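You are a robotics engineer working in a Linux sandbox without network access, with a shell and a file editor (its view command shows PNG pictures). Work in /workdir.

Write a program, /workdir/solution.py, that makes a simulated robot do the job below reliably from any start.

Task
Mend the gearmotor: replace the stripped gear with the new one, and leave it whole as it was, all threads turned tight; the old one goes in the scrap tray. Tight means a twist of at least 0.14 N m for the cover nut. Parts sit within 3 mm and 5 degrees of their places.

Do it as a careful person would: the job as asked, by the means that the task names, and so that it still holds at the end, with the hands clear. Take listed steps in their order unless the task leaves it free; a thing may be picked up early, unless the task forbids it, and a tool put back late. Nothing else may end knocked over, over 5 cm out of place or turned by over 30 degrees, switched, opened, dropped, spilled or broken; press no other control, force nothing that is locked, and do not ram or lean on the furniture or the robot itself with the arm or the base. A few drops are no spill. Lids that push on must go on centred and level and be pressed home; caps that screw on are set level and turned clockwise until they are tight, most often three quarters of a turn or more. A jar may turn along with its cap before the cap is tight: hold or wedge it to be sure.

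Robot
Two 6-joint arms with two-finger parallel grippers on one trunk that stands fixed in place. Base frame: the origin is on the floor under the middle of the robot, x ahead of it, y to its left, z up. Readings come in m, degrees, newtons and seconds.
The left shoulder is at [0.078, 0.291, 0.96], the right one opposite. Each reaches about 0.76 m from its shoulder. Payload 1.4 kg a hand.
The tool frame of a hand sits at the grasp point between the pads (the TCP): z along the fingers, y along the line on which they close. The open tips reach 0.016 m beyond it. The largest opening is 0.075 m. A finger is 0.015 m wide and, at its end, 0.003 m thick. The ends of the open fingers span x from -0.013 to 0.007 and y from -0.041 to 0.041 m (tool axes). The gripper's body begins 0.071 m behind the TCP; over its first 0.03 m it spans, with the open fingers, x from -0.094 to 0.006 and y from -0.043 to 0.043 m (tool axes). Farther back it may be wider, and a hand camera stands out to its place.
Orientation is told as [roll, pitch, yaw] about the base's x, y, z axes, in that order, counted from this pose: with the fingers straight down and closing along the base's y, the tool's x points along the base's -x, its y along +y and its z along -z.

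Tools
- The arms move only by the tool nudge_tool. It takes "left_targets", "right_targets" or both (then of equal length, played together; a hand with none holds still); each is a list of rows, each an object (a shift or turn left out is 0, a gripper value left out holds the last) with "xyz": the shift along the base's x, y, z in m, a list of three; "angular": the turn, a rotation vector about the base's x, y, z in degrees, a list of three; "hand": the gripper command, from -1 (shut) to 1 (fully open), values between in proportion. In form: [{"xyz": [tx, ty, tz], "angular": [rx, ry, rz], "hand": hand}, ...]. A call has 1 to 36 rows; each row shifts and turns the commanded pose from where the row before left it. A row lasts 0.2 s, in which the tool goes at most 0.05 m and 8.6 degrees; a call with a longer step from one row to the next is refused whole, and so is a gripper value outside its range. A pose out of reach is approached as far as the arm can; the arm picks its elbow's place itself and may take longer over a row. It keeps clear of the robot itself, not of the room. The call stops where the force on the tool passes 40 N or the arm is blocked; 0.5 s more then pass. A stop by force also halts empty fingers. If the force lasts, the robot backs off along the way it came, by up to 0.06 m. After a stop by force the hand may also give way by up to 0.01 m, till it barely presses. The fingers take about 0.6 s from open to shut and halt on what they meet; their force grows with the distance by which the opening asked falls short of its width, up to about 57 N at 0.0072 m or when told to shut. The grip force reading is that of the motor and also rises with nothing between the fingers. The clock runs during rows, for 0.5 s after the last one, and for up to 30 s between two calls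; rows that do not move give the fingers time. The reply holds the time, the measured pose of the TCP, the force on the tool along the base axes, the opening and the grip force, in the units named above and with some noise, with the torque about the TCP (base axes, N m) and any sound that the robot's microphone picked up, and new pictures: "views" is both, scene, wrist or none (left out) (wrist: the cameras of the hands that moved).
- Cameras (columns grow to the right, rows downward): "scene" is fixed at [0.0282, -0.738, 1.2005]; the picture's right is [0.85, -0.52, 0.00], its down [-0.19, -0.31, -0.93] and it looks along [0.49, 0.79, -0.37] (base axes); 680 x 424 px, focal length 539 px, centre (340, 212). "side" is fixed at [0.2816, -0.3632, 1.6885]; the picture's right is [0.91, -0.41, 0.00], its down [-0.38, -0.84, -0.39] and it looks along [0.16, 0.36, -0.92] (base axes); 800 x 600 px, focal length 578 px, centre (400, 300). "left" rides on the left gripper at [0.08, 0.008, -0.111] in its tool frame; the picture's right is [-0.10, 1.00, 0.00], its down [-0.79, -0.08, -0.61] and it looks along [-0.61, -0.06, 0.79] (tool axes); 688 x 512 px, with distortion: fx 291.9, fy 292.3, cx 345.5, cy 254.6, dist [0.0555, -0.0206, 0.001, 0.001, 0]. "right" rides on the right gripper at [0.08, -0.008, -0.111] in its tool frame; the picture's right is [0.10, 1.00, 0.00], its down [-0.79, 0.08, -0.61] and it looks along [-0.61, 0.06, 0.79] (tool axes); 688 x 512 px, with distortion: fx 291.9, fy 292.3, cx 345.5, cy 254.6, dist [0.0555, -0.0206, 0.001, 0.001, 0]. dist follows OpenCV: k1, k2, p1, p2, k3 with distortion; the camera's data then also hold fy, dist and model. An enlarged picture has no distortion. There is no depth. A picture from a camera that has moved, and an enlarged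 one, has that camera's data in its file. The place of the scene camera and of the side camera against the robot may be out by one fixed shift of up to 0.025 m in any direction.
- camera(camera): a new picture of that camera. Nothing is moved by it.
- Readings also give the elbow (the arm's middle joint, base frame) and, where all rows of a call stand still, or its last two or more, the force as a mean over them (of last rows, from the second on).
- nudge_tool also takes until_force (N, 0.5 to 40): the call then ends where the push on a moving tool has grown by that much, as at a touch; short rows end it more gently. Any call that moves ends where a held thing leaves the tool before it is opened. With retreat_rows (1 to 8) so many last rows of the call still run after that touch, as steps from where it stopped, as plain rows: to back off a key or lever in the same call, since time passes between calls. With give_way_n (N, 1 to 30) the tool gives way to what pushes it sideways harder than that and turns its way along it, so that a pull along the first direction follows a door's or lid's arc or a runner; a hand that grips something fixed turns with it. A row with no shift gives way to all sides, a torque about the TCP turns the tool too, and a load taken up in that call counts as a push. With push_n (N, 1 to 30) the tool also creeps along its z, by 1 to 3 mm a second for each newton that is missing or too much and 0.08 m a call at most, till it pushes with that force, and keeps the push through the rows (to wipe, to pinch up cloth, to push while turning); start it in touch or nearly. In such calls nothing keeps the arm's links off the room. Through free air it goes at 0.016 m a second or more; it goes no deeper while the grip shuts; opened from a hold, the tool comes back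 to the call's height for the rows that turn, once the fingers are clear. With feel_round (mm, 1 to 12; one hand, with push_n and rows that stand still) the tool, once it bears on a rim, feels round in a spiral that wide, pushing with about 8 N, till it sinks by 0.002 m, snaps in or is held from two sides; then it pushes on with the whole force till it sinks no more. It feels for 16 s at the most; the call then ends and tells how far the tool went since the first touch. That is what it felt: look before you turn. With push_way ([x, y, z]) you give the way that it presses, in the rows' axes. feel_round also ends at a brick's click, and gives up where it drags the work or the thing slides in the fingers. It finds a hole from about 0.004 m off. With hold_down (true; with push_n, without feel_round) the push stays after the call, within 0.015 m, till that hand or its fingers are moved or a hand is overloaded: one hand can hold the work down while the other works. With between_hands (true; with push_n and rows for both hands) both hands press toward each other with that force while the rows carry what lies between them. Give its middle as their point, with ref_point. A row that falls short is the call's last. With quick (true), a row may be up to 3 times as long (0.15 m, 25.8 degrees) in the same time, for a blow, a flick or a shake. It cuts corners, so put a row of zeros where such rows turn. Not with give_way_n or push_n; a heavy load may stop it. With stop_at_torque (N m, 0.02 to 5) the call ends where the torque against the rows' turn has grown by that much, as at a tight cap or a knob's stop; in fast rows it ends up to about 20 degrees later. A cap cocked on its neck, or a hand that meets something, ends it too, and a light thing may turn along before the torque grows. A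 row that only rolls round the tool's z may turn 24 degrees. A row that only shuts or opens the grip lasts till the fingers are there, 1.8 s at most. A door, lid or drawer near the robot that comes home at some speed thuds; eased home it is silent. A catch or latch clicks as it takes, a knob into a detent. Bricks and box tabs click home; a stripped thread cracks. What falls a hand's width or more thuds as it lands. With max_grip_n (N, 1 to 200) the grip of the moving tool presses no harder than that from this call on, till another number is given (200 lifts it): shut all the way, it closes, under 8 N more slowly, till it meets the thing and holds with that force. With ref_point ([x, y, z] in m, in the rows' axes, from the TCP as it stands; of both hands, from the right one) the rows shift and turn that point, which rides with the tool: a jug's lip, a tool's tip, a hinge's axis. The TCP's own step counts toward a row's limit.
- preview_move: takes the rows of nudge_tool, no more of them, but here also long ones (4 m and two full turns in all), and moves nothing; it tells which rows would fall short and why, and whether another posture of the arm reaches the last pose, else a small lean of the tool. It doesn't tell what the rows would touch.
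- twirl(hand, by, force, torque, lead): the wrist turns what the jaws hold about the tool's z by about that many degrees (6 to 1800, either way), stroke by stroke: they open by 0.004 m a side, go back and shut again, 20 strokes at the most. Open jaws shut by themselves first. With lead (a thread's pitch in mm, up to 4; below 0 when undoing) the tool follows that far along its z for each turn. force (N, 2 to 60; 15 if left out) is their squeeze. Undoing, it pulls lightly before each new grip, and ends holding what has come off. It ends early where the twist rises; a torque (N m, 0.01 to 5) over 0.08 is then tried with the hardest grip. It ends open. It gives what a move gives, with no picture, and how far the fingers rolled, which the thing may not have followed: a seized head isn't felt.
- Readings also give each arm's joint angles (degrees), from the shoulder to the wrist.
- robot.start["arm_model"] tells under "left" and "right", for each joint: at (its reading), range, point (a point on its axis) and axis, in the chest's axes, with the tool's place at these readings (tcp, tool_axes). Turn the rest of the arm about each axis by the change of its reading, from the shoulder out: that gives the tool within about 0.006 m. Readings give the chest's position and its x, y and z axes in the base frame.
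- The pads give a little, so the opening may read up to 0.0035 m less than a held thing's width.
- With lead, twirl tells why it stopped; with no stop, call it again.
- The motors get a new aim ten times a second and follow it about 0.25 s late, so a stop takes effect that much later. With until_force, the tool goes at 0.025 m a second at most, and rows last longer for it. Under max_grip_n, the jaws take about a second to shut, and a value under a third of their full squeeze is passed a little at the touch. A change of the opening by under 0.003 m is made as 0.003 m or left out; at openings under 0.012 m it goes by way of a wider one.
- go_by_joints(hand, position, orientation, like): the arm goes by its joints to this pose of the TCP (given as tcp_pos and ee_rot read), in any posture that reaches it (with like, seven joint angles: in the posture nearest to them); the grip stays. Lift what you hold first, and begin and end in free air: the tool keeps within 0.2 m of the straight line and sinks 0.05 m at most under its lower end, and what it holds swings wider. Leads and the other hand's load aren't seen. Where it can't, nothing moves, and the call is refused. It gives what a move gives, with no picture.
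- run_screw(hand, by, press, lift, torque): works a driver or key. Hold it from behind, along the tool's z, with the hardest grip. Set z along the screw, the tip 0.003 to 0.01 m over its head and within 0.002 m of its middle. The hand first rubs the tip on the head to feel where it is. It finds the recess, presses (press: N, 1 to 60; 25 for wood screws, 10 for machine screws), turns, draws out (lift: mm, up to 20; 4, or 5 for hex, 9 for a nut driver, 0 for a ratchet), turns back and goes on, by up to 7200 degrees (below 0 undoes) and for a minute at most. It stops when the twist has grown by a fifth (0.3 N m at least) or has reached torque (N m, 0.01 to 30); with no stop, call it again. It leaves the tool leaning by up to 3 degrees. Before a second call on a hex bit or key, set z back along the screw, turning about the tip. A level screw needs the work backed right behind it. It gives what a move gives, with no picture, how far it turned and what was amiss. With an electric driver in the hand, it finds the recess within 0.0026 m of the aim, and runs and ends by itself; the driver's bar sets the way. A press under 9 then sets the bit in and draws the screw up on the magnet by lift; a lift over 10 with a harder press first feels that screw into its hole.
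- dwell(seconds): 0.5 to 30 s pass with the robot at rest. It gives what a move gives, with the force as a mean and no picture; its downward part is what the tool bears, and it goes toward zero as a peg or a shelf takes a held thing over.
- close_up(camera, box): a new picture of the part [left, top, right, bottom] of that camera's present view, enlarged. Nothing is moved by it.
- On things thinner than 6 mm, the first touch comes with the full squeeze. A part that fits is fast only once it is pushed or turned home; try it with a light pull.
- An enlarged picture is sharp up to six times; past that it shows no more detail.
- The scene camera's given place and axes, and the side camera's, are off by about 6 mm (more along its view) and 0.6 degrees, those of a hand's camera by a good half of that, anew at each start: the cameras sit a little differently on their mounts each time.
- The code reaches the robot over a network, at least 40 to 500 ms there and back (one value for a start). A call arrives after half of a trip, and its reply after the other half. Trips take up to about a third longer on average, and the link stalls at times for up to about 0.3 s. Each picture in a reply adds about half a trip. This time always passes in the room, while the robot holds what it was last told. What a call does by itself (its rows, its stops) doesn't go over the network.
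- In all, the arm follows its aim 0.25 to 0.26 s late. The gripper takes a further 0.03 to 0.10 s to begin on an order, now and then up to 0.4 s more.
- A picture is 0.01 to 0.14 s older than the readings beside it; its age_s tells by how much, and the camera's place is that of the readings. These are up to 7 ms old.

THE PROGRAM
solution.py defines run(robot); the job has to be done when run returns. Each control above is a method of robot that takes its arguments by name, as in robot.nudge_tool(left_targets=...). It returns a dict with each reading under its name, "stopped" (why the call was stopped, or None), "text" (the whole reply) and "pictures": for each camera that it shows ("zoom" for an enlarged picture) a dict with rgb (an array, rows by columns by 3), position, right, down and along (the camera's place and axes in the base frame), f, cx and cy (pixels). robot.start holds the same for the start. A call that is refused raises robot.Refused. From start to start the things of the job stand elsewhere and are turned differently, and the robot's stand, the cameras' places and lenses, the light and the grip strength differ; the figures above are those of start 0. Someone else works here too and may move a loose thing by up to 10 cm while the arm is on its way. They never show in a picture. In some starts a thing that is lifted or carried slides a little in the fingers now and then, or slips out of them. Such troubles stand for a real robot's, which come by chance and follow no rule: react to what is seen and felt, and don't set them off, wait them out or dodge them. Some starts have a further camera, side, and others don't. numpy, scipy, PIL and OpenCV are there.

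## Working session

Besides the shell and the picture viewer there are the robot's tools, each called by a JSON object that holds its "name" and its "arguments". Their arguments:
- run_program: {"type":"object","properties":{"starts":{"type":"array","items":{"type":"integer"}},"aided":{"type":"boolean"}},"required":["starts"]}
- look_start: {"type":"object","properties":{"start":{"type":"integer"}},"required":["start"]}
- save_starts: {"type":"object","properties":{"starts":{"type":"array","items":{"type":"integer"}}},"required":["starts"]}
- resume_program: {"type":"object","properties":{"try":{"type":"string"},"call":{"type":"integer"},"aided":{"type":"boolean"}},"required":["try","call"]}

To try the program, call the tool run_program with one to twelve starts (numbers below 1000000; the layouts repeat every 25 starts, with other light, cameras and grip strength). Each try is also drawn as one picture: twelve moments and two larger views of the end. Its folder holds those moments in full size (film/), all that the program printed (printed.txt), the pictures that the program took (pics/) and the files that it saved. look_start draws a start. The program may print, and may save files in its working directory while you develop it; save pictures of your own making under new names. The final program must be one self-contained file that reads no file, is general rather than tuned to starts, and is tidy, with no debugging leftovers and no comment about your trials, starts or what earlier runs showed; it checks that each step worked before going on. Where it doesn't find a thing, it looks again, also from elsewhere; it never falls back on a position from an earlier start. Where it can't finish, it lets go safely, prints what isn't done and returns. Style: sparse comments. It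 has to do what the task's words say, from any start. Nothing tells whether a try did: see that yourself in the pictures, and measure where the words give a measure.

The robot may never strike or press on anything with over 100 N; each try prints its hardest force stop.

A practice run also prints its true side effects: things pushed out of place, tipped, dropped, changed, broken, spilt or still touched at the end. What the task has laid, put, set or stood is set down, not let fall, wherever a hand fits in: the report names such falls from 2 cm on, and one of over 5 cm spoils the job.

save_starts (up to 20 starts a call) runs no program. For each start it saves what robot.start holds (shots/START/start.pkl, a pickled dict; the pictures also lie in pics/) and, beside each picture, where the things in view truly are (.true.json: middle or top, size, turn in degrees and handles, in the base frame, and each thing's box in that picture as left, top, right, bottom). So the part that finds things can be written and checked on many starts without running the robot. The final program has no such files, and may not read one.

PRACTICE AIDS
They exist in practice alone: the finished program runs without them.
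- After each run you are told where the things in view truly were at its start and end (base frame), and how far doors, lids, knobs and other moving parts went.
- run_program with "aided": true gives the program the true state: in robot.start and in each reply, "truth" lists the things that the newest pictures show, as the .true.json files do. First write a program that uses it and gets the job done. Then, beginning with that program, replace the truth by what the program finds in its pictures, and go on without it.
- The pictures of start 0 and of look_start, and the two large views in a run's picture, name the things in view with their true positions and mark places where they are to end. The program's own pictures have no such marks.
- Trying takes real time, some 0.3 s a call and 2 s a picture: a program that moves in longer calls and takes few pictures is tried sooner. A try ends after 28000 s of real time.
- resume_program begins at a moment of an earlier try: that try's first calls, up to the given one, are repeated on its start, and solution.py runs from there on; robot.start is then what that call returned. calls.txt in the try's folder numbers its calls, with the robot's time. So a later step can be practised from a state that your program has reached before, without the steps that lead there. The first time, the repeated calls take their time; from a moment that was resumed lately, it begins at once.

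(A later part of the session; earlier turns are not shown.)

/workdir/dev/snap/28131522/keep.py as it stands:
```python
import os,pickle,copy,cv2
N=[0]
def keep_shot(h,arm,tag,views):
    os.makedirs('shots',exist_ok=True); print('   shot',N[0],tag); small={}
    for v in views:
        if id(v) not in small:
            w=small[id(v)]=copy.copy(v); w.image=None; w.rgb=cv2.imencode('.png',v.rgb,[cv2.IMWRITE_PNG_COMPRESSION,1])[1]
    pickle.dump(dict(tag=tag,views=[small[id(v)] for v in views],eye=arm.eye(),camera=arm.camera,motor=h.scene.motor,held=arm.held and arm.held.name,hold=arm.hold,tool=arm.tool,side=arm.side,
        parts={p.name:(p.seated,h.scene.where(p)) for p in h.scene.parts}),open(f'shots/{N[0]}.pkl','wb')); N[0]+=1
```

```bash
cd /workdir/dev; cat parts.py arm.py
```

```text
from kin import *
# ---------------------------------------------------------------- the things
# The motor's frame lies on the bench under its middle: u toward the output gear, v across, z up.

BENCH = 740.0
POST, DECK, POST_TOP, STUD_TOP, COVER_TOP, SHAFT_TOP = 98.0, 51.0, 93.0, 106.7, 99.0, 117.0
THREAD, THREAD_START = 0.8, 4.8
PINS = [(-57.3, 53.0, 68.0), (-31.4, 60.0, 75.0), (-4.9, 67.0, 82.0), (22.5, 74.0, 89.0), (51.3, 81.0, 90.0)]
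SHAFT = PINS[4][0]


def frame_solids():
    solids = [block((-130, 130), (-45, 45), (0, 8), STEEL, 1), block((-108, 108), (-26, 26), (46, 51), STEEL, 1),
              Round(-80.4, 0, 5, 51, 58.5, HIDDEN, False)]
    for s in (-1, 1):
        solids += [block((100 * s, 120 * s), (-30, 30), (6, 46), BLUE, 2),
                   block((108 * s, 120 * s), (-30, 30), (46, 51), BLUE, 1.2),
                   Round(POST * s, 0, 5, 51, POST_TOP, STEEL), Round(POST * s, 0, 2.5, POST_TOP, STUD_TOP - 1.5, STEEL)]
        for t in (-1, 1):
            solids += [block((103 * s, 120 * s), (15 * t, 25 * t), (51, 55), BLACK, 1),
                       Round(114 * s, 20 * t, 2.9, 55.9, 56, STEEL), Round(123 * s, 38 * t, 3.4, 8.8, 9, STEEL)]
    for u, seat, top in PINS:
        solids += [Round(u, 0, 4.1, 51, seat, STEEL), Round(u, 0, 2, seat, top - 0.7, STEEL)]
    return solids


class Part:
    """A loose part. The fingertips hold it at a height above its foot, where it is so wide.
    Its entry is the height above its seat at which it meets its pin."""

    def __init__(self, name, stuff, solids, home, height, width, radius, entry=0.0):
        self.name, self.stuff, self.solids, self.home = name, stuff, solids, home
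        self.height, self.width, self.radius, self.entry = height, width, radius, entry
        self.points = np.vstack([solid.rim() for solid in solids])
        self.bore = SHAFT * X if name == 'cover' else np.zeros(3)
        self.middle = min(solids[0].centre[2] + 2, 17.0)
        self.seated, self.T, self.last, self.berth = home is not None, None, None, None
        self.rise, self.square, self.decoys = 0.0, True, []


def gear(name, stuff, pin, radius, pinion=12.0):
    u, seat, top = PINS[pin]
    solids = [Round(0, 0, radius, 0, 5, stuff)]
    if stuff in (STEEL, BRASS):  # the flanks of metal wheels mirror the mat
        solids = [Round(0, 0, radius, 4.9, 5, stuff, False), Round(0, 0, radius, 0, 4.9, SHADE)]
    if u == SHAFT:
        solids += [Round(0, 0, 7.1, 5, 11, stuff), Round(0, 0, 3, 11, 35.3, stuff), Round(0, 0, 2.2, 35.9, 36, stuff)]
        return Part(name, stuff, solids, pose([u, 0, seat]), 20, 6, radius, top - seat)
    solids += [Round(0, 0, pinion / 2 + 1, 5, 14.9, stuff, False), Round(0, 0, 2.2, 14.9, 15, SHADE, samples=24)]
    return Part(name, stuff, solids, pose([u, 0, seat]), 6, pinion, radius, top - seat)


def cover():
    rib = block((-60, 30.1), (-4.1, 4.1), (4, 16), STEEL, 1.2)
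    rib.sharp = True
    solids = [block((-108, 108), (-14, 14), (0, 6), STEEL), rib, Round(SHAFT, 0, 8, 6, 11, BRASS),
              Round(SHAFT, 0, 3.5, 10.95, 11.05, SHADE), *(Round(u, 0, 3, 5.95, 6.05, MAT) for u in (-POST, POST))]
    return Part('cover', STEEL, solids, pose([0, 0, POST_TOP]), 7.5, 8, 109, SHAFT_TOP - POST_TOP)


def nut(name, u):
    solids = [Round(0, 0, 10, 4.4, 12.8, BRASS), Round(0, 0, 6, 0, 4.4, BRASS), Round(0, 0, 2.5, 12.9, 13, SHADE)]
    return Part(name, BRASS, solids, pose([u, 0, COVER_TOP]), 4.5, 20, 10, STUD_TOP - COVER_TOP)


def tray():
    walls = [block((-65, 65), (44 * s, 50 * s), (0, 35), RED) for s in (-1, 1)]
    walls += [block((59 * s, 65 * s), (-50, 50), (0, 35), RED) for s in (-1, 1)]
    return Part('scrap tray', RED, walls + [block((-65, 65), (-50, 50), (0, 4), RED, tracked=False)], None, 0, 0, 82)


def finger_solids(width, calibrating=False):
    """The gripper in the tool frame, as the hand camera sees it."""
    tip = [(4.5, 0.1, 16), (-5.8, 0.1, 16), (4.5, 1.9, 16), (-5.8, 1.9, 16), (6, 0.1, 14.5), (6, 2.4, 14.5),
           (6, -0.2, -8), (6, 6.4, -8), (-22.1, -0.2, -8), (-22.1, 4, -8)]
    root = [(7, -0.7, -3), (7, 7, -3), (-20, -0.7, -3), (-20, 7, -3), (7, 0, -55), (7, 38, -48), (-92, 0, -55), (-92, 38, -48)]
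    solids = [block((-96, 10), (-48, 48), (-150, -53), HIDDEN, tracked=False)]
    for s in (-1, 1):
        solids += [Hull((np.array(tip) + Y * width / 2) * [1, s, 1], BLACK if calibrating else HIDDEN, tracked=calibrating),
                   Hull((np.array(root) + Y * width / 2) * [1, s, 1], HIDDEN, tracked=False)]
    return solids


def hand_clearance(T, opening, points):
    """The least distance of points from the hand at a pose."""
    p = apply(inv(T), points)
    p = p[(norm(p - [-10, 0, -60], axis=1) < 190)]
    if not len(p):
        return 60.0
    beside = np.c_[p[:, 0], np.abs(p[:, 1]) - opening / 2, p[:, 2]]
    return min(60.0, *(s.distance(beside).min() for s in FINGER), *(s.distance(p).min() for s in HAND))


FINGER = finger_solids(0.0)[-2:]
HAND = [block((-96, 10), (-48, 48), (-240, -53), HIDDEN), block((55, 110), (-30, 30), (-150, -95), HIDDEN)]
from parts import *
# ---------------------------------------------------------------- the arms

TIP = np.array([-1.0, 0.0, 16.0])
FRICTION = np.array([0.145, 0.33, 0.28, 0.28, 0.27, 0.145])  # how far each joint trails its command


class Trouble(Exception):
    """A step went wrong and may be tried again."""


class Lost(Exception):
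    """The job can't be finished."""


def hand_turn(heading, pitch):
    """The hand with its camera looking along the heading, and its fingers leaning that way by the pitch."""
    return rot(Z * heading) @ rot(-Y * pitch) @ DOWN


def hand_at(tips, heading, pitch):
    R = hand_turn(heading, pitch)
    return pose(tips - R @ TIP, R)


class Arm:
    """An arm with its camera. It learns, from views of the motor, how far its readings are from the truth."""

    # Joint offsets, base shift, turn of the camera on the hand, and the play in the joints.
    DOUBT = np.r_[4.0, [2.5] * 5, 30.0, 30.0, 6.0, [0.5] * 3, 0.15, 0.25, 0.25, 0.4, 0.3, 0.3]

    def __init__(self, robot, side):
        self.robot, self.side, self.chain = robot, side, Chain(robot.start, side)
        self.note(robot.start)
        self.command = self.reading.copy()
        self.whole = View(robot.start['pictures'][side])
        self.whole.balance()
        self.camera = inv(self.reading) @ self.whole.T
        self.error, self.doubt, self.fixed_at = np.zeros(18), np.diag(self.DOUBT ** 2), self.q
        self.lead = np.zeros(6)
        self.anchored, self.held, self.hold = False, None, None

    def note(self, reply):
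        R = Rotation.from_euler('xyz', reply[self.side + '_ee_rot'], degrees=True).as_matrix()
        self.reading = pose(1000 * np.array(reply[self.side + '_tcp_pos']), R @ DOWN)
        self.q = self.chain.joints(self.reading)
        self.width = 1000 * reply[self.side + '_width']
        self.force = np.array(reply[self.side + '_contact_force'])
        self.torque = np.array(reply[self.side + '_torque'])
        self.reply = reply

    def truth(self, q, error=None):
        e = self.error if error is None else error
        return shifted(self.chain.frames(q + e[:6] + e[12:])[0], e[6:9]) @ pose(R=rot(e[9:12]))

    def joints_for(self, T):
        e = self.error
        return self.chain.joints(shifted(T @ pose(R=rot(-e[9:12])), -e[6:9]), 29 + e[2]) - e[:6] - e[12:]

    def limits(self, q):
        """The joints' ranges. A stretched arm can't bend its wrist fully."""
        low, high = (self.chain.limits + [0.7, -0.7]).T
        high[3] = np.interp(q[2], (30, 45, 65), (79, 82, high[3]))
        return low, high

    def slack(self, T):
        """Roughly how many degrees the pose is clear of the arm's limits."""
        q = self.joints_for(T)
        low, high = self.limits(q)
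        return min((q - low).min(), (high - q).min(), q[2] - 37, 2.5 * (high[3] - q[3]) - 4)

    @property
    def tool(self):
        return self.truth(self.q)

    @property
    def tips(self):
        return apply(self.tool, TIP)

    @property
    def load(self):
        return self.tool @ self.hold

    def eye(self, view=None):
        return self.truth(self.q if view is None else view.q) @ self.camera

    def rates(self, q, frame):
        """How a twist of a seen thing, in its own frame, follows from the arm's errors."""
        def seen(e):
            return inv(self.truth(q, e)) @ frame
        back = inv(seen(self.error))
        return np.array([untwist(back @ seen(self.error + 0.01 * e)) for e in np.eye(18)]).T / 0.01

    def forget(self, view):
        """The play in the joints changes as they travel."""
        keep = np.r_[np.ones(12), np.full(6, 0.9 * np.exp(-norm(view.q - self.fixed_at) / 60))]
        self.doubt = self.doubt * np.outer(keep, keep) + np.diag((1 - keep ** 2) * self.DOUBT ** 2)
        self.error, self.fixed_at = self.error * keep, view.q

    def spread(self, view, frame):
        """The covariance of a known frame's pose in the view."""
        rates = self.rates(view.q, frame)
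        return rates @ self.doubt @ rates.T + np.diag([0.3] * 3 + [0.1] * 3) ** 2

    def learn(self, view, frame, seen, info):
        """Correct the arm's errors, given the pose in the camera of a thing whose frame is known."""
        noise = np.linalg.inv(info) + np.diag([0.03] * 3 + [0.02] * 3) ** 2
        before = self.error.copy()
        for _ in range(3):
            rates = self.rates(view.q, frame)
            gain = self.doubt @ rates.T @ np.linalg.inv(rates @ self.doubt @ rates.T + noise)
            miss = untwist(inv(inv(self.eye(view)) @ frame) @ seen)
            self.error = before + gain @ (miss + rates @ (self.error - before))
        self.doubt, self.anchored = self.doubt - gain @ rates @ self.doubt, True

    # Moving

    def follow(self, steps, rest=1, **options):
        """One row for each step: a true pose, an opening, or both. The commands lead the joints by their friction."""
        rows, q, longest = [], self.q, 3 if options.get('quick') else 1
        for step in steps:
            T, opening = step if isinstance(step, tuple) else (step, None) if np.ndim(step) else (None, step)
            row = {} if opening is None else {'hand': float(np.clip(opening / 37.5 - 1, -1, 1))}
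            if T is None:
                rows.append(row)
                continue
            goal = self.joints_for(T)
            goal = np.clip(goal, *self.limits(goal))
            moves = np.abs(goal - q) > 0.06
            self.lead, q = moves * np.sign(goal - q) * FRICTION, np.where(moves, goal, q)
            T = self.chain.frames(q + self.lead)[0]
            shift, turn = (T[:3, 3] - self.command[:3, 3]) / 1000, turn_of(T[:3, :3] @ self.command[:3, :3].T)
            parts = int(max(norm(shift) / 0.049, norm(turn) / 8.55) / longest) + 1
            rows += [dict(row, xyz=(shift / parts).tolist(), angular=(turn / parts).tolist()) for _ in range(parts)]
            self.command = T
        rows += [{} for _ in range(rest)]
        for first in range(0, len(rows), 36):
            self.note(self.robot.nudge_tool(**{self.side + '_targets': rows[first:first + 36]}, **options))
            if self.reply['stopped'] or 'as far as the arm can' in self.reply['text']:
                print('   follow:', [l for l in self.reply['text'].split('\n') if not l.startswith('chest') and not (l.startswith(('left_', 'right_')) and len(l) < 75)], 'q', self.q, 'cmd', self.chain.joints(self.command), (self.command - self.reading)[:3, 3])  # dev
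                self.command = self.reading.copy()
                raise Trouble(self.reply['stopped'] or f'the {self.side} arm fell short')
        if norm((self.command - self.reading)[:3, 3]) > 30:
            print('   lags:', 'q', self.q, 'cmd', self.chain.joints(self.command), (self.command - self.reading)[:3, 3], self.force)  # dev
            raise Trouble(f'the {self.side} arm is held back')
        if self.held is not None and not self.grips(self.held):
            raise Trouble(f'the {self.held.name} slipped out')

    def grips(self, part):
        return part.width - 3.5 < self.width < part.width + 2.5

    def open(self, opening):
        """Ease off and open the fingers."""
        self.held, start = None, self.tool
        self.follow([shifted(start, 0.3 * Z), (shifted(start, 0.4 * Z), opening)], rest=2)

    def trim(self, gain=0.3):
        """After a move through free air, take up what the joints lag beyond their friction."""
        command = self.chain.joints(self.command)
        excess = command - self.q - self.lead
        if norm(self.force) < 6:
            self.command = self.chain.frames(command - gain * excess)[0]

    def line(self, start, goal, speed):
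        shift, turn = goal[:3, 3] - start[:3, 3], turn_of(goal[:3, :3] @ start[:3, :3].T)
        count = int(max(norm(shift) / (0.2 * speed), norm(turn) / 6)) + 1
        return [pose(start[:3, 3] + shift * s, rot(turn * s) @ start[:3, :3]) for s in np.arange(1, count + 1) / count]

    def sweep(self, start, goal, speed):
        """A path by the joints that keeps the height between that of both ends."""
        q0, q1 = self.joints_for(start), self.joints_for(goal)
        count = int(max(norm(goal[:3, 3] - start[:3, 3]) / (0.2 * speed), np.abs(q1 - q0).max() / 7)) + 1
        steps = []
        for s in np.arange(1, count + 1) / count:
            s = 0.7 * s + 0.15 * (1 - np.cos(np.pi * s))
            steps.append(self.truth(q0 + s * (q1 - q0)))
            steps[-1][2, 3] = start[2, 3] + s * (goal[2, 3] - start[2, 3])
        return steps

    def go(self, T, speed=60.0, **options):
        self.follow(self.line(self.tool, T, speed), **options)

    def glide(self, T, height=4.0):
        """Steps onto a pose from a little over it. The hand turns about its load or its fingertips meanwhile,
        so that no joint sticks and each takes up its play on the same side every time."""
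        goal, at = self.joints_for(T), apply(T, TIP if self.held is None else apply(self.hold, self.held.bore))

        def off(turn, share):
            return pose(at + share * height * Z, rot(share * rot(Z * goal[0]) @ turn)) @ shifted(T, -at)

        def ease(turn):
            return np.abs(self.joints_for(off(turn, 1)) - goal).min() - 9 * (self.slack(off(turn, 1)) < 1)

        turn = max(np.array(list(itertools.product([1.5], (-1.6, -0.8, 0.8, 1.6), (-1.5, 1.5)))), key=ease)
        return [off(turn, share) for share in (1, 1, 0.6, 0.25, 0)]

    def miss(self, T):
        return apply(T, TIP) - self.tips

    def place(self, T, within=1.2, speed=50.0, tries=3):
        """Move through free air until the fingertips are at the pose."""
        for _ in range(tries):
            steps = self.glide(T)
            self.follow(self.line(self.tool, steps[0], speed) + steps[1:], rest=0)
            self.trim()
            if norm(self.miss(T) * [1, 1, 0.7]) < within:
                break

    # Seeing

    def steady(self):
        """Wait till the arm has stopped swinging."""
        for _ in range(4):
            before = self.reading
            self.follow([])
            if norm((self.reading - before)[:3, 3]) < 1.0:
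                return

    def look(self, centre=None, zoom=1.0):
        """A view from the hand, enlarged round a point of the room if one is given."""
        if centre is None:
            self.steady()
            view = self.whole = View(self.robot.camera(camera=self.side)['pictures'][self.side], self.whole.gain)
            view.balance()
        else:
            half = self.whole.size / zoom / 2
            middle = np.clip(self.whole.project(apply(inv(self.eye()), centre)), half, self.whole.size - half)
            box = [int(round(x)) for x in np.r_[middle - half, middle + half]]
            view = View(self.robot.close_up(camera=self.side, box=box)['pictures']['zoom'], self.whole.gain)
        view.q, view.width = self.q, self.width
        return view

    def in_view(self, view, but=None):
        """The hand and its load as bodies in the camera's frame."""
        bodies = [(finger_solids(view.width), inv(self.camera))]
        return bodies + ([(self.held.solids, inv(self.camera) @ self.hold)] if self.held not in (None, but) else [])

    def calibrate(self, views):
        """Find the open fingertips in enlarged views, and with them the camera's true place on the hand."""
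        solids, along = finger_solids(views[0].width, True), np.r_[6 * self.camera[:3, 2], 0, 0, 0]
        spread = np.diag([3.5] * 3 + [0.01] * 3) ** 2 + np.outer(along, along)
        fits = [track([view], solids, inv(self.camera), spread) for view in views]
        T, _, best = max(fits, key=lambda fit: fit[2].mean())
        clear = [view for view, fit in zip(views, fits) if fit[2].mean() > best.mean() - 0.08]
        self.camera = inv(track(clear, solids, T, spread, rough=False)[0])
        return best.mean() > 0.65
```

```bash
cd /workdir/dev; cat scene.py; cat full.py; cat use.sh; cat dbg.py
```

```text
from arm import *
# ---------------------------------------------------------------- the scene


def blobs(mask, least):
    _, _, stats, centres = cv2.connectedComponentsWithStats(mask.astype(np.uint8))
    return centres[1:][stats[1:, cv2.CC_STAT_AREA] >= least]


def motor_guesses(view, eye):
    """Poses of the closed motor in the camera, from its two nuts and the bush between them."""
    tint = looks(cv2.blur(view.image, (3, 3)))
    rays = view.rays(blobs((tint[..., 1] < -0.17) & (np.abs(tint[..., 0] - 0.07) < 0.16), 15)[:30])
    triples = np.array(list(itertools.permutations(range(len(rays)), 3)), int).reshape(-1, 3)
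    guesses = {}
    for tilt in range(-12, 13, 2):
        tilted = eye @ pose(R=rot(X * tilt))
        a, b, c = (on_level(tilted, rays, BENCH + height)[k] for k, height in zip(triples.T, (108, 105, 108)))
        scale = 2 * POST / norm(c - a, axis=1)
        miss = norm((a + (c - a) * (POST + SHAFT) / (2 * POST) - b)[:, :2], axis=1)
        cost = ((scale - 1) / 0.08) ** 2 + (miss / 5) ** 2 + (tilt / 6) ** 2
        for k in np.flatnonzero(cost < 14):
            top = eye[:3, 3] + scale[k] * ((a[k] + c[k]) / 2 - eye[:3, 3])
            guesses.setdefault(k, []).append((cost[k], inv(tilted) @ pose(top - 108 * Z, rot(Z * yaw_of(c[k] - a[k])))))
    return [T for _, T in sorted((min(tilts, key=rank) for tilts in guesses.values()), key=rank)[:8]]


class Scene:
    """The motor, the parts and a map of the bench."""

    CELL = 4.0

    def __init__(self):
        self.motor, self.frame = None, frame_solids()
        self.frame_points = np.vstack([solid.rim() for solid in self.frame])
        self.nuts, self.cover, self.tray = [nut('first nut', -POST), nut('second nut', POST)], cover(), tray()
        self.old, self.new = gear('stripped gear', BROWN, 0, 19.0), gear('new gear', WHITE, 0, 19.25)
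        self.gears = [gear('black gear', BLACK, 1, 19.9), gear('blue gear', BLUE, 2, 20.7),
                      gear('gold gear', BRASS, 3, 21.5, 14.0), gear('output gear', STEEL, 4, 22.3)]
        self.new.seated = False
        self.parts = [*self.nuts, self.cover, self.old, self.new, *self.gears, self.tray]
        x, y = np.meshgrid(np.arange(40, 900, self.CELL), np.arange(-800, 800, self.CELL), indexing='ij')
        self.cells = np.dstack([x, y, np.full(x.shape, BENCH)])
        self.mat, self.low = np.zeros(x.shape, bool), np.zeros(x.shape, bool)
        self.terrain = np.zeros((0, 3))

    @property
    def back(self):
        return self.motor[:3, 1] * np.sign(self.motor[:3, 1] @ self.motor[:3, 3])

    def where(self, part):
        return shifted(self.motor @ part.home, Z * part.rise) if part.seated else part.T

    def bodies(self, motor, eye, but=None):
        """The parts in a camera's frame, given the motor's pose in it."""
        seated = [(p.solids, motor @ shifted(p.home, Z * p.rise)) for p in self.parts if p.seated and p is not but]
        return seated + [(p.solids, inv(eye) @ p.T) for p in self.parts if not p.seated and p.T is not None and p is not but]

    def fit_motor(self, arm, views, prior, spread):
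        hand, eye = arm.in_view(views[0]), arm.eye(views[0])
        T, info, met = track(views, self.frame, prior, spread, lambda T: hand + self.bodies(T, eye))
        return T, info, met.mean()

    def anchor(self, arm, views):
        """Find the motor in an arm's views without knowing where it is."""
        spread = np.diag([5.0] * 3 + [4.0, 3.0, 2.0]) ** 2
        spread = pose_spread(spread, 100 * Z)
        fits = [(*self.fit_motor(arm, [view], guess, spread), view) for view in views for guess in motor_guesses(view, arm.eye(view))]
        fits = [fit for fit in fits if fit[2] > 0.6]
        if not fits:
            return False
        T, info, met, view = max(fits, key=lambda fit: fit[2])
        if self.motor is None:
            eye = arm.eye(view)
            seen = eye @ T
            level = swing(seen[:3, 2], Z)
            centre = eye[:3, 3] + level @ (seen[:3, 3] - eye[:3, 3])
            self.motor = pose([*centre[:2], BENCH], level @ seen[:3, :3])
        arm.forget(view)
        arm.learn(view, self.motor, T, info)
        return True

    def fix(self, arm, views):
        """Correct the arm's errors by the motor, where enough of it shows."""
        view = views[0]
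        arm.forget(view)
        prior = inv(arm.eye(view)) @ self.motor
        if view.inside(view.project(apply(prior, self.frame_points))).mean() < 0.2:
            return False
        before = arm.truth(view.q)  # dev
        for wider in (1, 9):
            spread = wider * arm.spread(view, self.motor)
            T, info, met = self.fit_motor(arm, views, prior, spread)
            jump = untwist(inv(prior) @ T)
            good = met > 0.52 + 0.02 * wider and jump @ np.linalg.solve(spread, jump) < 100
            if good:
                arm.doubt = arm.doubt * np.sqrt(wider)
                arm.learn(view, self.motor, T, info - np.linalg.inv(spread) + 1e-4 * np.eye(6))
                break
        print('   fix', arm.side, good, 'wide' * (wider > 1), round(met, 2), 'maha', round(jump @ np.linalg.solve(spread, jump), 1), 'dtool', arm.truth(view.q)[:3, 3] - before[:3, 3], turn_of(arm.truth(view.q)[:3, :3] @ before[:3, :3].T), view.q.round())  # dev
        LOG.append(dict(side=arm.side, q=view.q, T=T, info=info - np.linalg.inv(spread), met=met, camera=arm.camera, motor=self.motor, held=arm.held and arm.held.name, force=arm.force))  # dev
        return good

    # The loose parts

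    def around(self, arm, view, part=None):
        """All known bodies but one in a view's frame."""
        eye = arm.eye(view)
        motor = inv(eye) @ self.motor
        return arm.in_view(view, part) + [(self.frame, motor)] + self.bodies(motor, eye, part)

    def sight(self, arm, views, part, guess, spread):
        """Fit a part to views near a guess. Returns how well its edges and colour bear it out (0..1), and its pose."""
        view, eye, others = views[0], arm.eye(views[0]), self.around(arm, views[0], part)
        spread = np.diag(np.array(spread, float) * [1, 1, 1, 1, 1, 1 if part.radius > 50 else 0.001]) ** 2
        T, _, met = track(views, part.solids, inv(eye) @ guess, spread, lambda T: others)
        outline = view.project(apply(T, part.points))
        pixels = np.linspace(np.maximum(outline.min(0), 0), np.minimum(outline.max(0), view.size - 1), 40).T
        pixels = np.dstack(np.meshgrid(*pixels)).reshape(-1, 2)
        depth, stuff = cast([(part.solids, T)], np.zeros(3), view.rays(pixels))
        shows = (stuff == part.stuff) & (depth < cast(others, np.zeros(3), view.rays(pixels))[0])
        colour = view.sample(pixels[None], view.likeness(part.stuff))[0, shows].sum() / max(shows.sum(), 30)
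        # The part's size in the picture tells its distance only to about a hundredth.
        ray = eye[:3, :3] @ T[:3, 3]
        doubt = ((0.02 if part.radius > 50 else 0.008) * ray[2]) ** 2
        T = shifted(eye @ T, ray / ray[2] * (guess - eye @ T)[2, 3] * doubt / (doubt + spread[2, 2]))
        print('   sight', part.name, 'met', round(met.min(), 2), 'colour', round(colour, 2), 'd', untwist(inv(guess) @ T))  # dev
        return met.min() * (colour > 0.45), T

    def patches(self, arm, view, part, level=0.0):
        """Poses on a level where a view shows a patch of the part's colour and size, each with a mark up to 1."""
        pixels = np.dstack(np.meshgrid(np.arange(1.5, view.size[0], 4), np.arange(1.5, view.size[1], 4)))
        depth, stuff = (a.reshape(pixels.shape[:2]) for a in cast(self.around(arm, view, part), np.zeros(3), view.rays(pixels.reshape(-1, 2))))
        akin = [STEEL, WHITE] if part.stuff in (STEEL, WHITE) else [BRASS, BROWN] if part.stuff in (BRASS, BROWN) else [part.stuff]
        depth = np.where(np.isin(stuff, akin), 1.0, np.minimum(depth, 5000)).astype(np.float32)
        seen = apply(inv(arm.eye(view)), self.cells + Z * (level + part.middle))
        pixel = view.project(seen)
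        shows = view.inside(pixel) & (view.sample(pixel / 4 - 0.4, cv2.erode(depth, np.ones((2, 2)))) > norm(seen, axis=-1) - 15)
        shows &= seen[..., 2] > 0.5 * norm(seen, axis=-1)
        like = view.sample(pixel, view.likeness(part.stuff)) * shows
        local, behind = np.abs(apply(inv(self.motor), self.cells)), (self.cells - self.motor[:3, 3]) @ self.back
        allowed = (local[..., 0] < 135) & (local[..., 1] < (35 if level else 60))
        allowed |= (level == 0) & (self.gaps(self.mat | self.low) < min(part.radius, 50) + 16) & (norm(local, axis=-1) < 560) & (behind < 200)
        found, size = [], int(part.radius / self.CELL) + 5
        for turn in range(0, 360 if part is self.cover else 180, 10) if part.radius > 50 else (0,):
            corners = (rot(Z * turn) @ part.points.T).T[:, 1::-1] / self.CELL + size
            foot = cv2.fillConvexPoly(np.zeros((2 * size + 1,) * 2, np.float32), cv2.convexHull(np.rint(corners).astype(np.int32)), 1)
            ring = cv2.dilate(foot, np.ones((9, 9))) - cv2.dilate(foot, np.ones((3, 3)))
            inner, outer = ([cv2.filter2D(a.astype(np.float32), -1, k / k.sum()) for a in (like, shows)] for k in (foot, ring))
            mark = allowed * (inner[0] / (0.75 * inner[1] + 0.25) - outer[0] / (outer[1] + 0.1))
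            peaks = np.argwhere((mark > 0.25) & (mark == cv2.dilate(mark, np.ones((size, size)))))
            found += [(mark[i, j], pose(self.cells[i, j] + Z * level, rot(Z * turn))) for i, j in peaks]
        return sorted(found, key=lambda patch: -patch[0])

    # The bench

    def chart(self, view, eye):
        """Mark the cells of the bench that show bare in a view."""
        seen = apply(inv(eye), self.cells)
        pixel = view.project(seen)
        bare = cv2.erode(cv2.morphologyEx(view.mat().astype(np.uint8), cv2.MORPH_CLOSE, np.ones((3, 3))), np.ones((3, 3)))
        self.mat |= (view.sample(pixel, bare.astype(np.float32)) > 0.5) & view.inside(pixel) & (seen[..., 2] > 0.5 * norm(seen, axis=-1))

    def still_bare(self, arm, view, cells):
        """Whether nothing has come to lie on these cells; what has is taken off the chart."""
        seen = apply(inv(arm.eye(view)), self.cells[cells])
        pixel = view.project(seen)
        shows = view.inside(pixel, 4) & (cast(self.around(arm, view), np.zeros(3), unit(seen))[0] > norm(seen, axis=1))
        covered = shows & (view.sample(pixel[None], view.mat().astype(np.float32))[0] < 0.5)
        print('   bare', shows.mean().round(2), covered.sum(), 'of', len(covered))  # dev
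        if covered.sum() < max(8, 0.08 * shows.sum()):
            return True
        self.mat[cells] &= ~covered
        return False

    def footprint(self, part, T, margin=0.0):
        cells = np.rint((apply(T, part.points)[:, 1::-1] - self.cells[0, 0, 1::-1]) / self.CELL).astype(np.int32)
        return self.gaps(cv2.fillConvexPoly(np.zeros(self.mat.shape, np.uint8), cv2.convexHull(cells), 1) > 0) <= margin

    def gaps(self, free):
        return self.CELL * cv2.distanceTransform((~free).astype(np.uint8), cv2.DIST_L2, 5)

    def raise_terrain(self):
        """What isn't bare bench or a known thing counts as a heap that gets higher toward its middle."""
        local = apply(inv(self.motor), self.cells)
        behind = (self.cells - self.motor[:3, 3]) @ self.back
        known = (np.abs(local[..., 0]) < 136) & (np.abs(behind) < 50) | self.low
        hull = cv2.fillConvexPoly(np.zeros(self.mat.shape, np.uint8), cv2.convexHull(cv2.findNonZero(self.mat.astype(np.uint8))), 1)
        free = self.mat | known | (cv2.erode(hull, np.ones((5, 5))) == 0) & (behind < 0)
        gap = self.gaps(free)
        count, label = cv2.connectedComponents((~free).astype(np.uint8))
        deep = np.array([gap[label == k].max(initial=0) for k in range(count)])[label] > 45
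        height = np.where(deep, np.minimum(1.5 * gap + 5, 280), np.minimum(gap + 2, 22))
        keep = ~free & (gap < 200) & ((gap < 40) | (np.indices(gap.shape) % 2 == 0).all(0))
        stand = [[x, y, BENCH + 95] for x in (130, 165) for y in range(-450, 451, 10)]
        self.terrain = np.vstack([(self.cells + height[..., None] * Z)[keep], stand])

    def obstacles(self, near, but=()):
        things = [apply(self.where(p), p.points) for p in self.parts if p not in but and self.where(p) is not None]
        points = np.vstack([self.terrain, apply(self.motor, self.frame_points), *things])
        return points[norm(points[:, :2] - near[:2], axis=1) < 200]


LOG = []  # dev
"""Runs the job with logs, and saves the state after each step so that a try can be resumed."""
import job
from job import *
import pickle,traceback,time,os,json
np.set_printoptions(suppress=True,linewidth=220,precision=2,legacy='1.25')
class Counted:
    def __init__(s,robot,n=0): s.robot,s.n,s.start,s.Refused=robot,n,robot.start,robot.Refused
    def __getattr__(s,k):
        f=getattr(s.robot,k)
        def g(**a): s.n+=1; return f(**a)
        return g
def dump(h,name):
    keep=[(a.robot,a.reply) for a in h.arms]; r=h.robot; h.robot=None; w=[a.whole.image for a in h.arms]; cells=h.scene.cells; h.scene.cells=None
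    for a in h.arms: a.robot=a.reply=a.whole.image=None
    pickle.dump(h,open(name,'wb'))
    for a,(x,y),im in zip(h.arms,keep,w): a.robot,a.reply,a.whole.image=x,y,im
    h.robot=r; h.scene.cells=cells
def restore(robot,path):
    o=pickle.load(open('/workdir/runs/'+path,'rb')); h=Job.__new__(Job); h.robot=robot; sc=h.scene=Scene(); h.arms=[]; h.busy=None
    for k in('motor','mat','low','terrain'): setattr(sc,k,getattr(o.scene,k))
    P={p.name:p for p in sc.parts}
    for p in o.scene.parts:
        for k in('seated','T','last','berth','rise','square','decoys'): setattr(P[p.name],k,getattr(p,k))
    for b in o.arms:
        a=Arm.__new__(Arm); a.__dict__.update(b.__dict__); a.robot=robot; a.note(robot.start); a.held=b.held and P[b.held.name]; h.arms.append(a)
        if b is o.busy: h.busy=a
    return h
def dump_shots():
    pickle.dump(dict(log=LOG),open('log.pkl','wb'))
def run(robot,state=None,first=0,last=99):
    robot=Counted(robot); t0=time.time()
    h=Job(robot) if state is None else restore(robot,state); todo=h.plan()
    try:
        if state is None: h.prepare()
        for k in range(first,min(last+1,len(todo))):
            dump(h,f'state{k}.pkl'); print(f'STEP {k} call {robot.n} real {time.time()-t0:.0f}',flush=True)
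            h.insist(*todo[k])
        print('DONE')
    except Exception: traceback.print_exc(file=__import__('sys').stdout)
    try: h.withdraw()
    except Exception: traceback.print_exc(file=__import__('sys').stdout)
    dump_shots()
    print('\n'*3+'.'*1500)
#!/bin/bash
d=/workdir/dev/snap/$(date +%d%H%M%S); mkdir -p $d; cd /workdir/dev
cp geo.py kin.py parts.py arm.py scene.py hands.py job.py full.py keep.py $1.py $d/ 2>/dev/null
cat > /workdir/solution.py <<EOF
import sys
sys.path.insert(0,'$d')
from $1 import run
EOF
import os,json,cv2,pickle,sys,numpy as np
from job import *
from mont import mont
np.set_printoptions(suppress=True,linewidth=200,precision=2)
def load(path):
    path=path[:-4] if path.endswith('.png') else path
    p=json.load(open(path+'.json')); p['rgb']=cv2.imread(path+'.png')[:,:,::-1]; return View(p)
class Lazy:
    def __init__(s,run): s.run=run; s.n=len(os.listdir(f'/workdir/runs/{run}/shots'))
    def __len__(s): return s.n
    def __getitem__(s,i):
        if i>=s.n: raise IndexError
        d=pickle.load(open(f'/workdir/runs/{s.run}/shots/{i}.pkl','rb'))
        for v in set(d['views']):
            v.rgb=cv2.imdecode(v.rgb,1); v.image=(v.rgb*v.gain).astype(np.float32)
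        return d
def shots(run):
    if os.path.isdir(f'/workdir/runs/{run}/shots'): return Lazy(run)
    D=pickle.load(open(f'/workdir/runs/{run}/log.pkl','rb'))
    for s in D['shots']:
        for v in s['views']: v.image=(v.rgb*v.gain).astype(np.float32)
    return D['shots']
def overlay(view,items,k=2,gamma=0.8):
    im=cv2.resize(np.clip(view.image,0,255).astype(np.uint8)[:,:,::-1],None,fx=k,fy=k,interpolation=cv2.INTER_CUBIC)
    if gamma!=1: im=(255*(im/255.)**gamma).astype(np.uint8)
    for solids,T,others in items:
        e=Edges(view,solids,T,others if callable(others) else (lambda T:others),4,4)
        if not len(e.points): continue
        settle([e],T,T,np.eye(6)*1e-8,[1])
        for p,w in zip(e.pixel,e.weight):
            cv2.circle(im,tuple(np.round(((p+0.5)*k-0.5)*16).astype(int)),14,(255,0,255) if w>0.45 else (0,0,255),-1,cv2.LINE_AA,4)
    return im
def crop(im,view,p,k,half):
    c=((view.project(p)+0.5)*k).astype(int)
    return cv2.getRectSubPix(im,(2*half[0],2*half[1]),(float(c[0]),float(c[1])))
```

```bash
cd /workdir/dev; cat hands.py
```

```text
from scene import *
# ---------------------------------------------------------------- handling

CRUISE = BENCH + 128
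LOOKOUTS = ((-38, 330), (-15, 400, 215), (15, 330), (50, 270), (25, 250))


def turned(T, heading):
    """The pose of a round part, spun about its own axis to a heading."""
    return pose(T[:3, 3], swing(Z, T[:3, 2]) @ rot(Z * heading))


class Hands:
    """Moving the arms about, and finding, taking and setting down parts. A hold is a part's pose in the hand."""

    def __init__(self, robot):
        self.robot, self.scene = robot, Scene()
        self.arms, self.busy = [Arm(robot, 'left'), Arm(robot, 'right')], None

    def st(self, arm, tag):  # dev
        P = apply(inv(self.scene.motor), arm.tips if arm.held is None else arm.load[:3, 3]) if self.scene.motor is not None else ''  # dev
        print(f'{arm.reply["time"]:7.1f}', arm.side[0], tag, P, 'w', round(arm.width, 1), 'F', arm.force, 'T', arm.torque, arm.reply.get('sound') or '')  # dev

    @property
    def ready(self):
        return [arm for arm in self.arms if arm.anchored]

    def lookout(self, arm, azimuth, reach=290.0, height=245.0, pitch=8.0):
        azimuth *= np.sign(arm.chain.base[1])
        return hand_at(arm.chain.base * [1, 1, 0] + rot(Z * azimuth) @ [reach, 0, BENCH + height], azimuth, pitch)

    def aloft(self, arm, T):
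        """The pose, raised till the fingers and their load pass over the motor."""
        lowest = apply(T, TIP)[2] if arm.held is None else (T @ arm.hold)[2, 3]
        return shifted(T, Z * max(0.0, CRUISE - lowest))

    def use(self, arm):
        """Only one arm is at work; the other one waits at its last lookout."""
        if self.busy not in (None, arm):
            self.travel(self.busy, self.lookout(self.busy, *LOOKOUTS[-1]), 200, exact=False)
        self.busy = arm

    def travel(self, arm, T, speed=150.0, opening=None, exact=True):
        """Go up, over and down to a pose."""
        start, (T, *last) = arm.tool, arm.glide(T) if exact else [T]
        if norm((T - start)[:2, 3]) < 8 and norm(turn_of(T[:3, :3] @ start[:3, :3].T)) < 8:
            steps = arm.line(start, T, speed / 2)
        else:
            up, over = self.aloft(arm, start), self.aloft(arm, T)
            steps = arm.line(start, up, speed / 2) + [up] * int(up[2, 3] > start[2, 3] + 5) + arm.sweep(up, over, speed)
            if over[2, 3] > T[2, 3] + 1:
                steps += [over] + arm.line(over, T, speed / 2)
        if opening is not None:
            steps[len(steps) // 2] = (steps[len(steps) // 2], opening)
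        arm.follow(steps + last, rest=int(not exact))
        arm.trim()

    # Choosing how to hold

    def holds(self, part):
        return [inv(hand_at(Z * (part.height + 5 * np.sin(np.radians(pitch))), heading, pitch))
                for pitch in (0, 10, 20, 30, 40) for heading in ((0, 180) if part is self.scene.cover else (0,))]

    def way(self, arm, part, T, hold):
        """The best turn for a part at T in this hold, with a mark that is negative if it won't do."""
        scene, facing = self.scene, yaw_of(self.scene.back)
        points, best = None, (-9.0, T)
        for G in [T] if part is scene.cover else [turned(T, facing + turn) for turn in range(-165, 181, 15)]:
            H = G @ inv(hold)
            high = shifted(H, Z * max(0.0, CRUISE - T[2, 3]))
            slack = min(arm.slack(H), arm.slack(high) + 5)
            if slack < 1:
                continue
            points = scene.obstacles(T[:3, 3], [part]) if points is None else points
            clear = min(hand_clearance(H, part.width + 11, points), hand_clearance(high, part.width + 11, points) - 5)
            eye = (shifted(H, 15 * Z) @ arm.camera)[:3, 3]
            sights = apply(T, part.points[::4]) - eye
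            hidden = np.mean(cast([(scene.frame, scene.motor)], eye, unit(sights))[0] < norm(sights, axis=1) - 3)
            askance = abs(wrap(yaw_of(-H[:3, 0]) - facing)) / 300 + angle_between(H[:3, 2], -Z) / 200
            mark = min(slack / 16, 1) + min(clear / 8, 1) - askance - hidden / 2
            best = max(best, (mark if clear > 1 else min(mark, 0) + clear - 1.5, G), key=lambda way: way[0])
        return best

    def stroke(self, arm, nut, hold, margin=4.0):
        """The longest range of headings through which a nut can be turned on its stud."""
        T = self.scene.motor @ nut.home
        points, runs = self.scene.obstacles(T[:3, 3], self.scene.nuts + [self.scene.cover]), [[0]]
        headings = yaw_of(T[:3, 3] - arm.chain.base) + np.arange(-140, 141, 5)
        poses = [turned(T, heading) @ inv(hold) for heading in headings]
        good = [min(arm.slack(H), arm.slack(shifted(H, 25 * Z)) + 5) > margin and hand_clearance(H, 30, points) > 5 for H in poses]
        runs += [[heading for _, heading in run] for fine, run in itertools.groupby(zip(good, headings), lambda pair: pair[0]) if fine]
        run = max(runs, key=len)
        return run[0], run[-1]

    def mark(self, arm, part, T, hold):
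        if part in self.scene.nuts and T[2, 3] > BENCH + POST_TOP:
            low, high = self.stroke(arm, part, hold, 9.0)
            return (high - low - 30 - 1.5 * angle_between(hold[2, :3], -Z)) / 100
        return self.way(arm, part, T, hold)[0]

    def choose(self, part, places, arms=None):
        """The mark, arm and hold that serve best at all the places."""
        options = [(min(self.mark(arm, part, T, hold) for T in places), arm, hold) for arm in arms or self.ready for hold in self.holds(part)]
        print('   choose', part.name, ' '.join(f'{a.side[0]}{angle_between(h[2, :3], -Z):.0f}:{m:.2f}' for m, a, h in options if m > -0.3))  # dev
        return max(options, key=lambda option: option[0] + 0.15 * (option[1] is self.busy and option[0] > 0))

    def spot(self, part, holds, near):
        """A free place on the bench that each (arm, hold) can serve, or None."""
        scene = self.scene
        taken = ~scene.mat
        for other in scene.parts:
            for T in (other.berth, None if other.seated else other.T):
                if T is not None and other is not part:
                    taken = taken | scene.footprint(other, T)
        room = scene.gaps(taken)
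        long = part is scene.cover
        cells = scene.cells[::3, ::3][room[::3, ::3] > (14 if long else part.radius) + 20]
        cost = norm(cells[:, :2] - near[:2], axis=1) + 2 * np.maximum(0, (cells - scene.motor[:3, 3]) @ scene.back)
        best = (np.inf, None)
        for k in np.argsort(cost)[:1500]:
            for turn in (0, -30, 30, -60, 60, 90) if long else (0,):
                T = pose(cells[k], rot(Z * turn) @ scene.motor[:3, :3])
                price = cost[k] + abs(turn)
                if price > best[0]:
                    continue
                under = np.rint((apply(T, part.points)[:, :2] - scene.cells[0, 0, :2]) / scene.CELL).astype(int)
                if room[tuple(np.clip(under, 0, np.array(room.shape) - 1).T)].min() > 16:
                    mark = min(self.way(arm, part, T, hold)[0] for arm, hold in holds)
                    if mark > 0:
                        best = min(best, (price + 250 * (2 - mark), T), key=lambda spot: spot[0])
            if cost[k] + 40 > best[0]:
                break
        return best[1]

    # Looking

    def close_view(self, arm, part, T):
        middle = apply(T, Z * part.middle)
        return arm.look(middle, np.clip(norm(middle - arm.eye()[:3, 3]) / np.clip(6 * part.radius - 15, 55, 115), 1.3, 4))

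    def look(self, arm, part, T, tag=''):
        """A close and a whole view of a part's place. They also correct the arm by the motor."""
        views = [arm.look(), self.close_view(arm, part, T)]
        self.scene.fix(arm, views)
        self.shot(arm, tag + ' ' + part.name, views)  # dev
        return views if part.radius > 50 else views[::-1]

    def shot(self, arm, tag, views):  # dev
        keep_shot(self, arm, tag, views)  # dev

    def check_place(self, arm, part, spread):
        """See that a part is where it is thought to be, and correct that."""
        scene = self.scene
        mark, T = scene.sight(arm, self.look(arm, part, scene.where(part), 'over'), part, scene.where(part), spread)
        if mark < 0.42:
            part.decoys.append(scene.where(part)[:3, 3])
            raise Trouble(f'the {part.name} is not where it was')
        part.T = T

    def check_hold(self, arm):
        """See how the part lies in the fingers."""
        part = arm.held
        views = self.look(arm, part, arm.load, 'held')
        for spread in ((2, 2, 1.5, 1, 1, 2), (0.2 * part.radius + 2, 3, 4, 6, 8, 3)):
            mark, T = self.scene.sight(arm, views, part, arm.load, spread)
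            if mark > 0.42:
                arm.hold = inv(arm.tool) @ T
                return
        raise Trouble(f'the {part.name} has shifted in the fingers')

    def spy(self, arm, view, part, present=False):
        """The mark and pose of the best likeness of a loose part in a view. A present view can be enlarged."""
        scene = self.scene
        patches = scene.patches(arm, view, part)[:3]
        if present and part is not scene.tray:
            patches += scene.patches(arm, view, part, DECK)[:1]
        spread = (12, 12, 1.5, 1, 1, 8) if part is scene.tray else (4, 4, 3, 5, 5, 5)
        fits = [scene.sight(arm, [self.close_view(arm, part, T), view] if present and part.radius < 50 else [view], part, T, spread)
                for _, T in patches if sum(norm(T[:3, 3] - decoy) < 12 for decoy in part.decoys) < 2]
        return max(fits, key=lambda fit: fit[0], default=(0.0, None))

    def vantage(self, point):
        """An arm and a pose from which its camera looks down on a point as steeply as it can, or None."""
        options = []
        for arm, turn, lean in itertools.product(self.ready, (0, -40, 40, -75, 75), (8, 25)):
            out = rot(Z * yaw_of(point - arm.chain.base))
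            R = out @ rot(-Y * lean) @ hand_turn(turn, 0)
            for short in range(-60, 300, 30):
                eye = np.r_[point[:2], BENCH + 300] - out @ (X * short + rot(Z * turn) @ X * 90)
                T = pose(eye - R @ arm.camera[:3, 3], R)
                column, row = arm.whole.project(apply(inv(T @ arm.camera), point)) / arm.whole.size
                if abs(column - 0.5) < 0.35 and 0.14 < row < 0.4 and arm.slack(T) > 2 and hand_clearance(T, 75, self.scene.obstacles(T[:3, 3])) > 20:
                    options.append((norm((eye - point)[:2]) + abs(turn) / 4 + 50 * (arm is not self.busy), arm, T))
        return min(options, key=lambda option: option[0])[1:] if options else None

    def inspect(self, point):
        """Look down on a point, and bring the chart up to date. Returns the arm and its view, or None."""
        vantage = self.vantage(point)
        if vantage is None:
            return None
        arm, T = vantage
        self.use(arm)
        self.travel(arm, T, 200, exact=False)
        view = arm.look()
        self.scene.fix(arm, [view])
        self.scene.chart(view, arm.eye(view))
        self.scene.raise_terrain()
        self.shot(arm, 'search new gear', [view, view])  # dev
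        return arm, view

    def find(self, part):
        """Search for a part, from where it was last seen outward."""
        scene = self.scene
        last = scene.motor[:3, 3] + 70 * scene.back if part.last is None else part.last[:3, 3]
        points = [apply(scene.motor, X * u) + behind * scene.back for u in range(-260, 521, 130) for behind in (70, -110, -240)]
        for point in [last] + sorted(points, key=lambda point: norm(point - last)):
            seen = self.inspect(point)
            if seen is None:
                continue
            mark, T = self.spy(*seen, part, True)
            if part.home is not None and part.last is not None and norm((part.last - scene.motor @ part.home)[:2, 3]) < 12:
                play = THREAD_START / 2 * (part in scene.nuts)
                home = shifted(scene.motor @ part.home, Z * play)
                views = [self.close_view(seen[0], part, home), seen[1]]
                seated, H = scene.sight(seen[0], views, part, home, (0.5, 0.5, 0.5 + play, 0.5, 0.5, 0.5))
                if seated > max(mark, 0.55):
                    part.seated, part.rise = True, play + np.clip((H - home)[2, 3], -play, play)
                    return
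            if mark > 0.55:
                self.locate(part, T)
                return
        raise Lost(f'the {part.name} is nowhere to be seen')

    def locate(self, part, T):
        part.square = part is self.scene.tray or angle_between(T[:3, 2], Z) < 4 and T[2, 3] < BENCH + 3
        part.T = pose([*T[:2, 3], BENCH], rot(Z * yaw_of(T[:3, 0]))) if part.square else T
        self.scene.low |= self.scene.footprint(part, T, 8)
        self.scene.raise_terrain()
        print('   found', part.name, apply(inv(self.scene.motor), T[:3, 3]), 'tilt', round(angle_between(T[:3, 2], Z), 1))  # dev

    def survey(self):
        """Find the motor, the new gear and the tray, calibrate the arms and chart the bench."""
        scene, views = self.scene, {arm: [] for arm in self.arms}
        for arm in self.arms:
            arm.go(shifted(arm.tool, Z * max(0.0, BENCH + 220 - arm.tips[2])), 100)
            self.travel(arm, self.lookout(arm, *LOOKOUTS[-1]), 200, 75, exact=False)
        for arm in self.arms:
            close = []
            for lookout in LOOKOUTS:
                self.travel(arm, self.lookout(arm, *lookout), 220, exact=False)
                views[arm].append(arm.look())
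                close.append(arm.look(apply(arm.tool, 8 * Z), 2.6))
            arm.calibrate(close)
            scene.anchor(arm, views[arm])
            print('   anchor', arm.side, arm.anchored, arm.camera[:3, 3])  # dev
        for (turn, reach, pitch), arm in itertools.product(((0, 400, 38), (10, 460, 32), (25, 380, 30), (-15, 340, 42)), self.arms):
            if not arm.anchored:
                azimuth = -30 if scene.motor is None else yaw_of(scene.motor[:3, 3] - arm.chain.base) * np.sign(arm.chain.base[1])
                self.use(arm)
                self.travel(arm, self.lookout(arm, max(azimuth + turn, -55), reach, 225, pitch), 200, exact=False)
                views[arm].append(arm.look())
                scene.anchor(arm, views[arm][-1:])
                print('   anchor', arm.side, arm.anchored)  # dev
        if scene.motor is None:
            raise Lost('the gearmotor is nowhere to be seen')
        seen = [(arm, view) for arm in self.ready for view in views[arm]]
        for arm, view in seen:
            scene.fix(arm, [view])
        for arm, view in seen:
            scene.chart(view, arm.eye(view))
        scene.raise_terrain()
        print('motor', scene.motor[:3, 3], yaw_of(scene.motor[:3, 0]))  # dev
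        seen += filter(None, [self.inspect(apply(scene.motor, X * u) + 70 * scene.back) for u in (-60, 60)])
        for part in (scene.tray, scene.new):
            mark, T = max((self.spy(arm, view, part) for arm, view in seen), key=lambda patch: patch[0])
            if mark > 0.55:
                self.locate(part, T)
            else:
                self.find(part)

    # Taking and setting down

    def take(self, arm, part, hold):
        scene = self.scene
        G = self.way(arm, part, scene.where(part), hold)[1]
        self.use(arm)
        self.travel(arm, self.aloft(arm, shifted(G @ inv(hold), 25 * Z)), opening=part.width + 11, exact=False)

        def grasp(height):
            T = scene.where(part)
            return shifted(T if part is scene.cover else turned(T, yaw_of(G[:3, 0])), Z * height) @ inv(hold)

        if part.seated:
            scene.fix(arm, [arm.look()])
            arm.place(grasp(20), 9, 80)
            self.look(arm, part, scene.where(part), 'over')
        else:
            self.check_place(arm, part, (5, 5, 2, 1, 1, 4))
            arm.place(grasp(20), 9, 80)
            self.check_place(arm, part, (3, 3, 1.5, 1, 1, 2))
        arm.place(grasp(0))
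        self.st(arm, 'at ' + part.name)  # dev
        arm.follow([0.0])
        self.st(arm, 'gripped')  # dev
        self.lift(arm, part, grasp(0) @ hold)

    def confirm(self, arm, part):
        """Shut fingers that don't hold the part leave its place in doubt."""
        if not arm.grips(part):
            part.last, part.T, part.seated = self.scene.where(part), None, False
            raise Trouble(f'the fingers missed the {part.name}')

    def lift(self, arm, part, T):
        """Raise the gripped part from its pose, straight up while it is on a pin."""
        self.confirm(arm, part)
        arm.held, arm.hold = part, inv(arm.tool) @ T
        guided, part.seated, part.T, part.rise, part.decoys = part.seated, False, None, 0.0, []
        start = arm.tool
        if guided:
            arm.go(shifted(start, Z * (part.entry + 5)), 25)
            self.st(arm, 'drawn')  # dev
        arm.go(self.aloft(arm, start), 60)

    def hover(self, arm, T):
        """Carry the load to over a pose, and look."""
        self.travel(arm, self.aloft(arm, self.way(arm, arm.held, T, arm.hold)[1] @ inv(arm.hold)), exact=False)
        view = arm.look()
        self.scene.fix(arm, [view])
        self.shot(arm, 'hover ' + arm.held.name, [view, view])  # dev
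        return view

    def set_down(self, arm, T):
        """Lower the load till what lies under it takes it over."""
        part = arm.held
        G = self.way(arm, part, T, arm.hold)[1]
        self.travel(arm, shifted(G, 8 * Z) @ inv(arm.hold))
        for depth in (5, 9, 13, 17):
            arm.go(shifted(G, -depth * Z) @ inv(arm.hold), 20)
            self.st(arm, f'down {depth}')  # dev
            if arm.load[2, 3] > G[2, 3] - depth + 2:
                break
        part.T, part.square, part.berth = pose([*arm.load[:2, 3], G[2, 3]], G[:3, :3]), True, None
        arm.open(part.width + 11)
        arm.go(shifted(arm.tool, 30 * Z))

    def put_aside(self, arm, holds, near):
        """Set the load on a free place."""
        part, scene = arm.held, self.scene
        for _ in range(4):
            T, part.berth = self.spot(part, holds, near) if part.berth is None else part.berth, None
            if T is None:
                raise Trouble(f'there is no free place for the {part.name}')
            if scene.still_bare(arm, self.hover(arm, T), scene.footprint(part, T, 8)):
                break
        self.set_down(arm, T)


from keep import keep_shot  # dev
```

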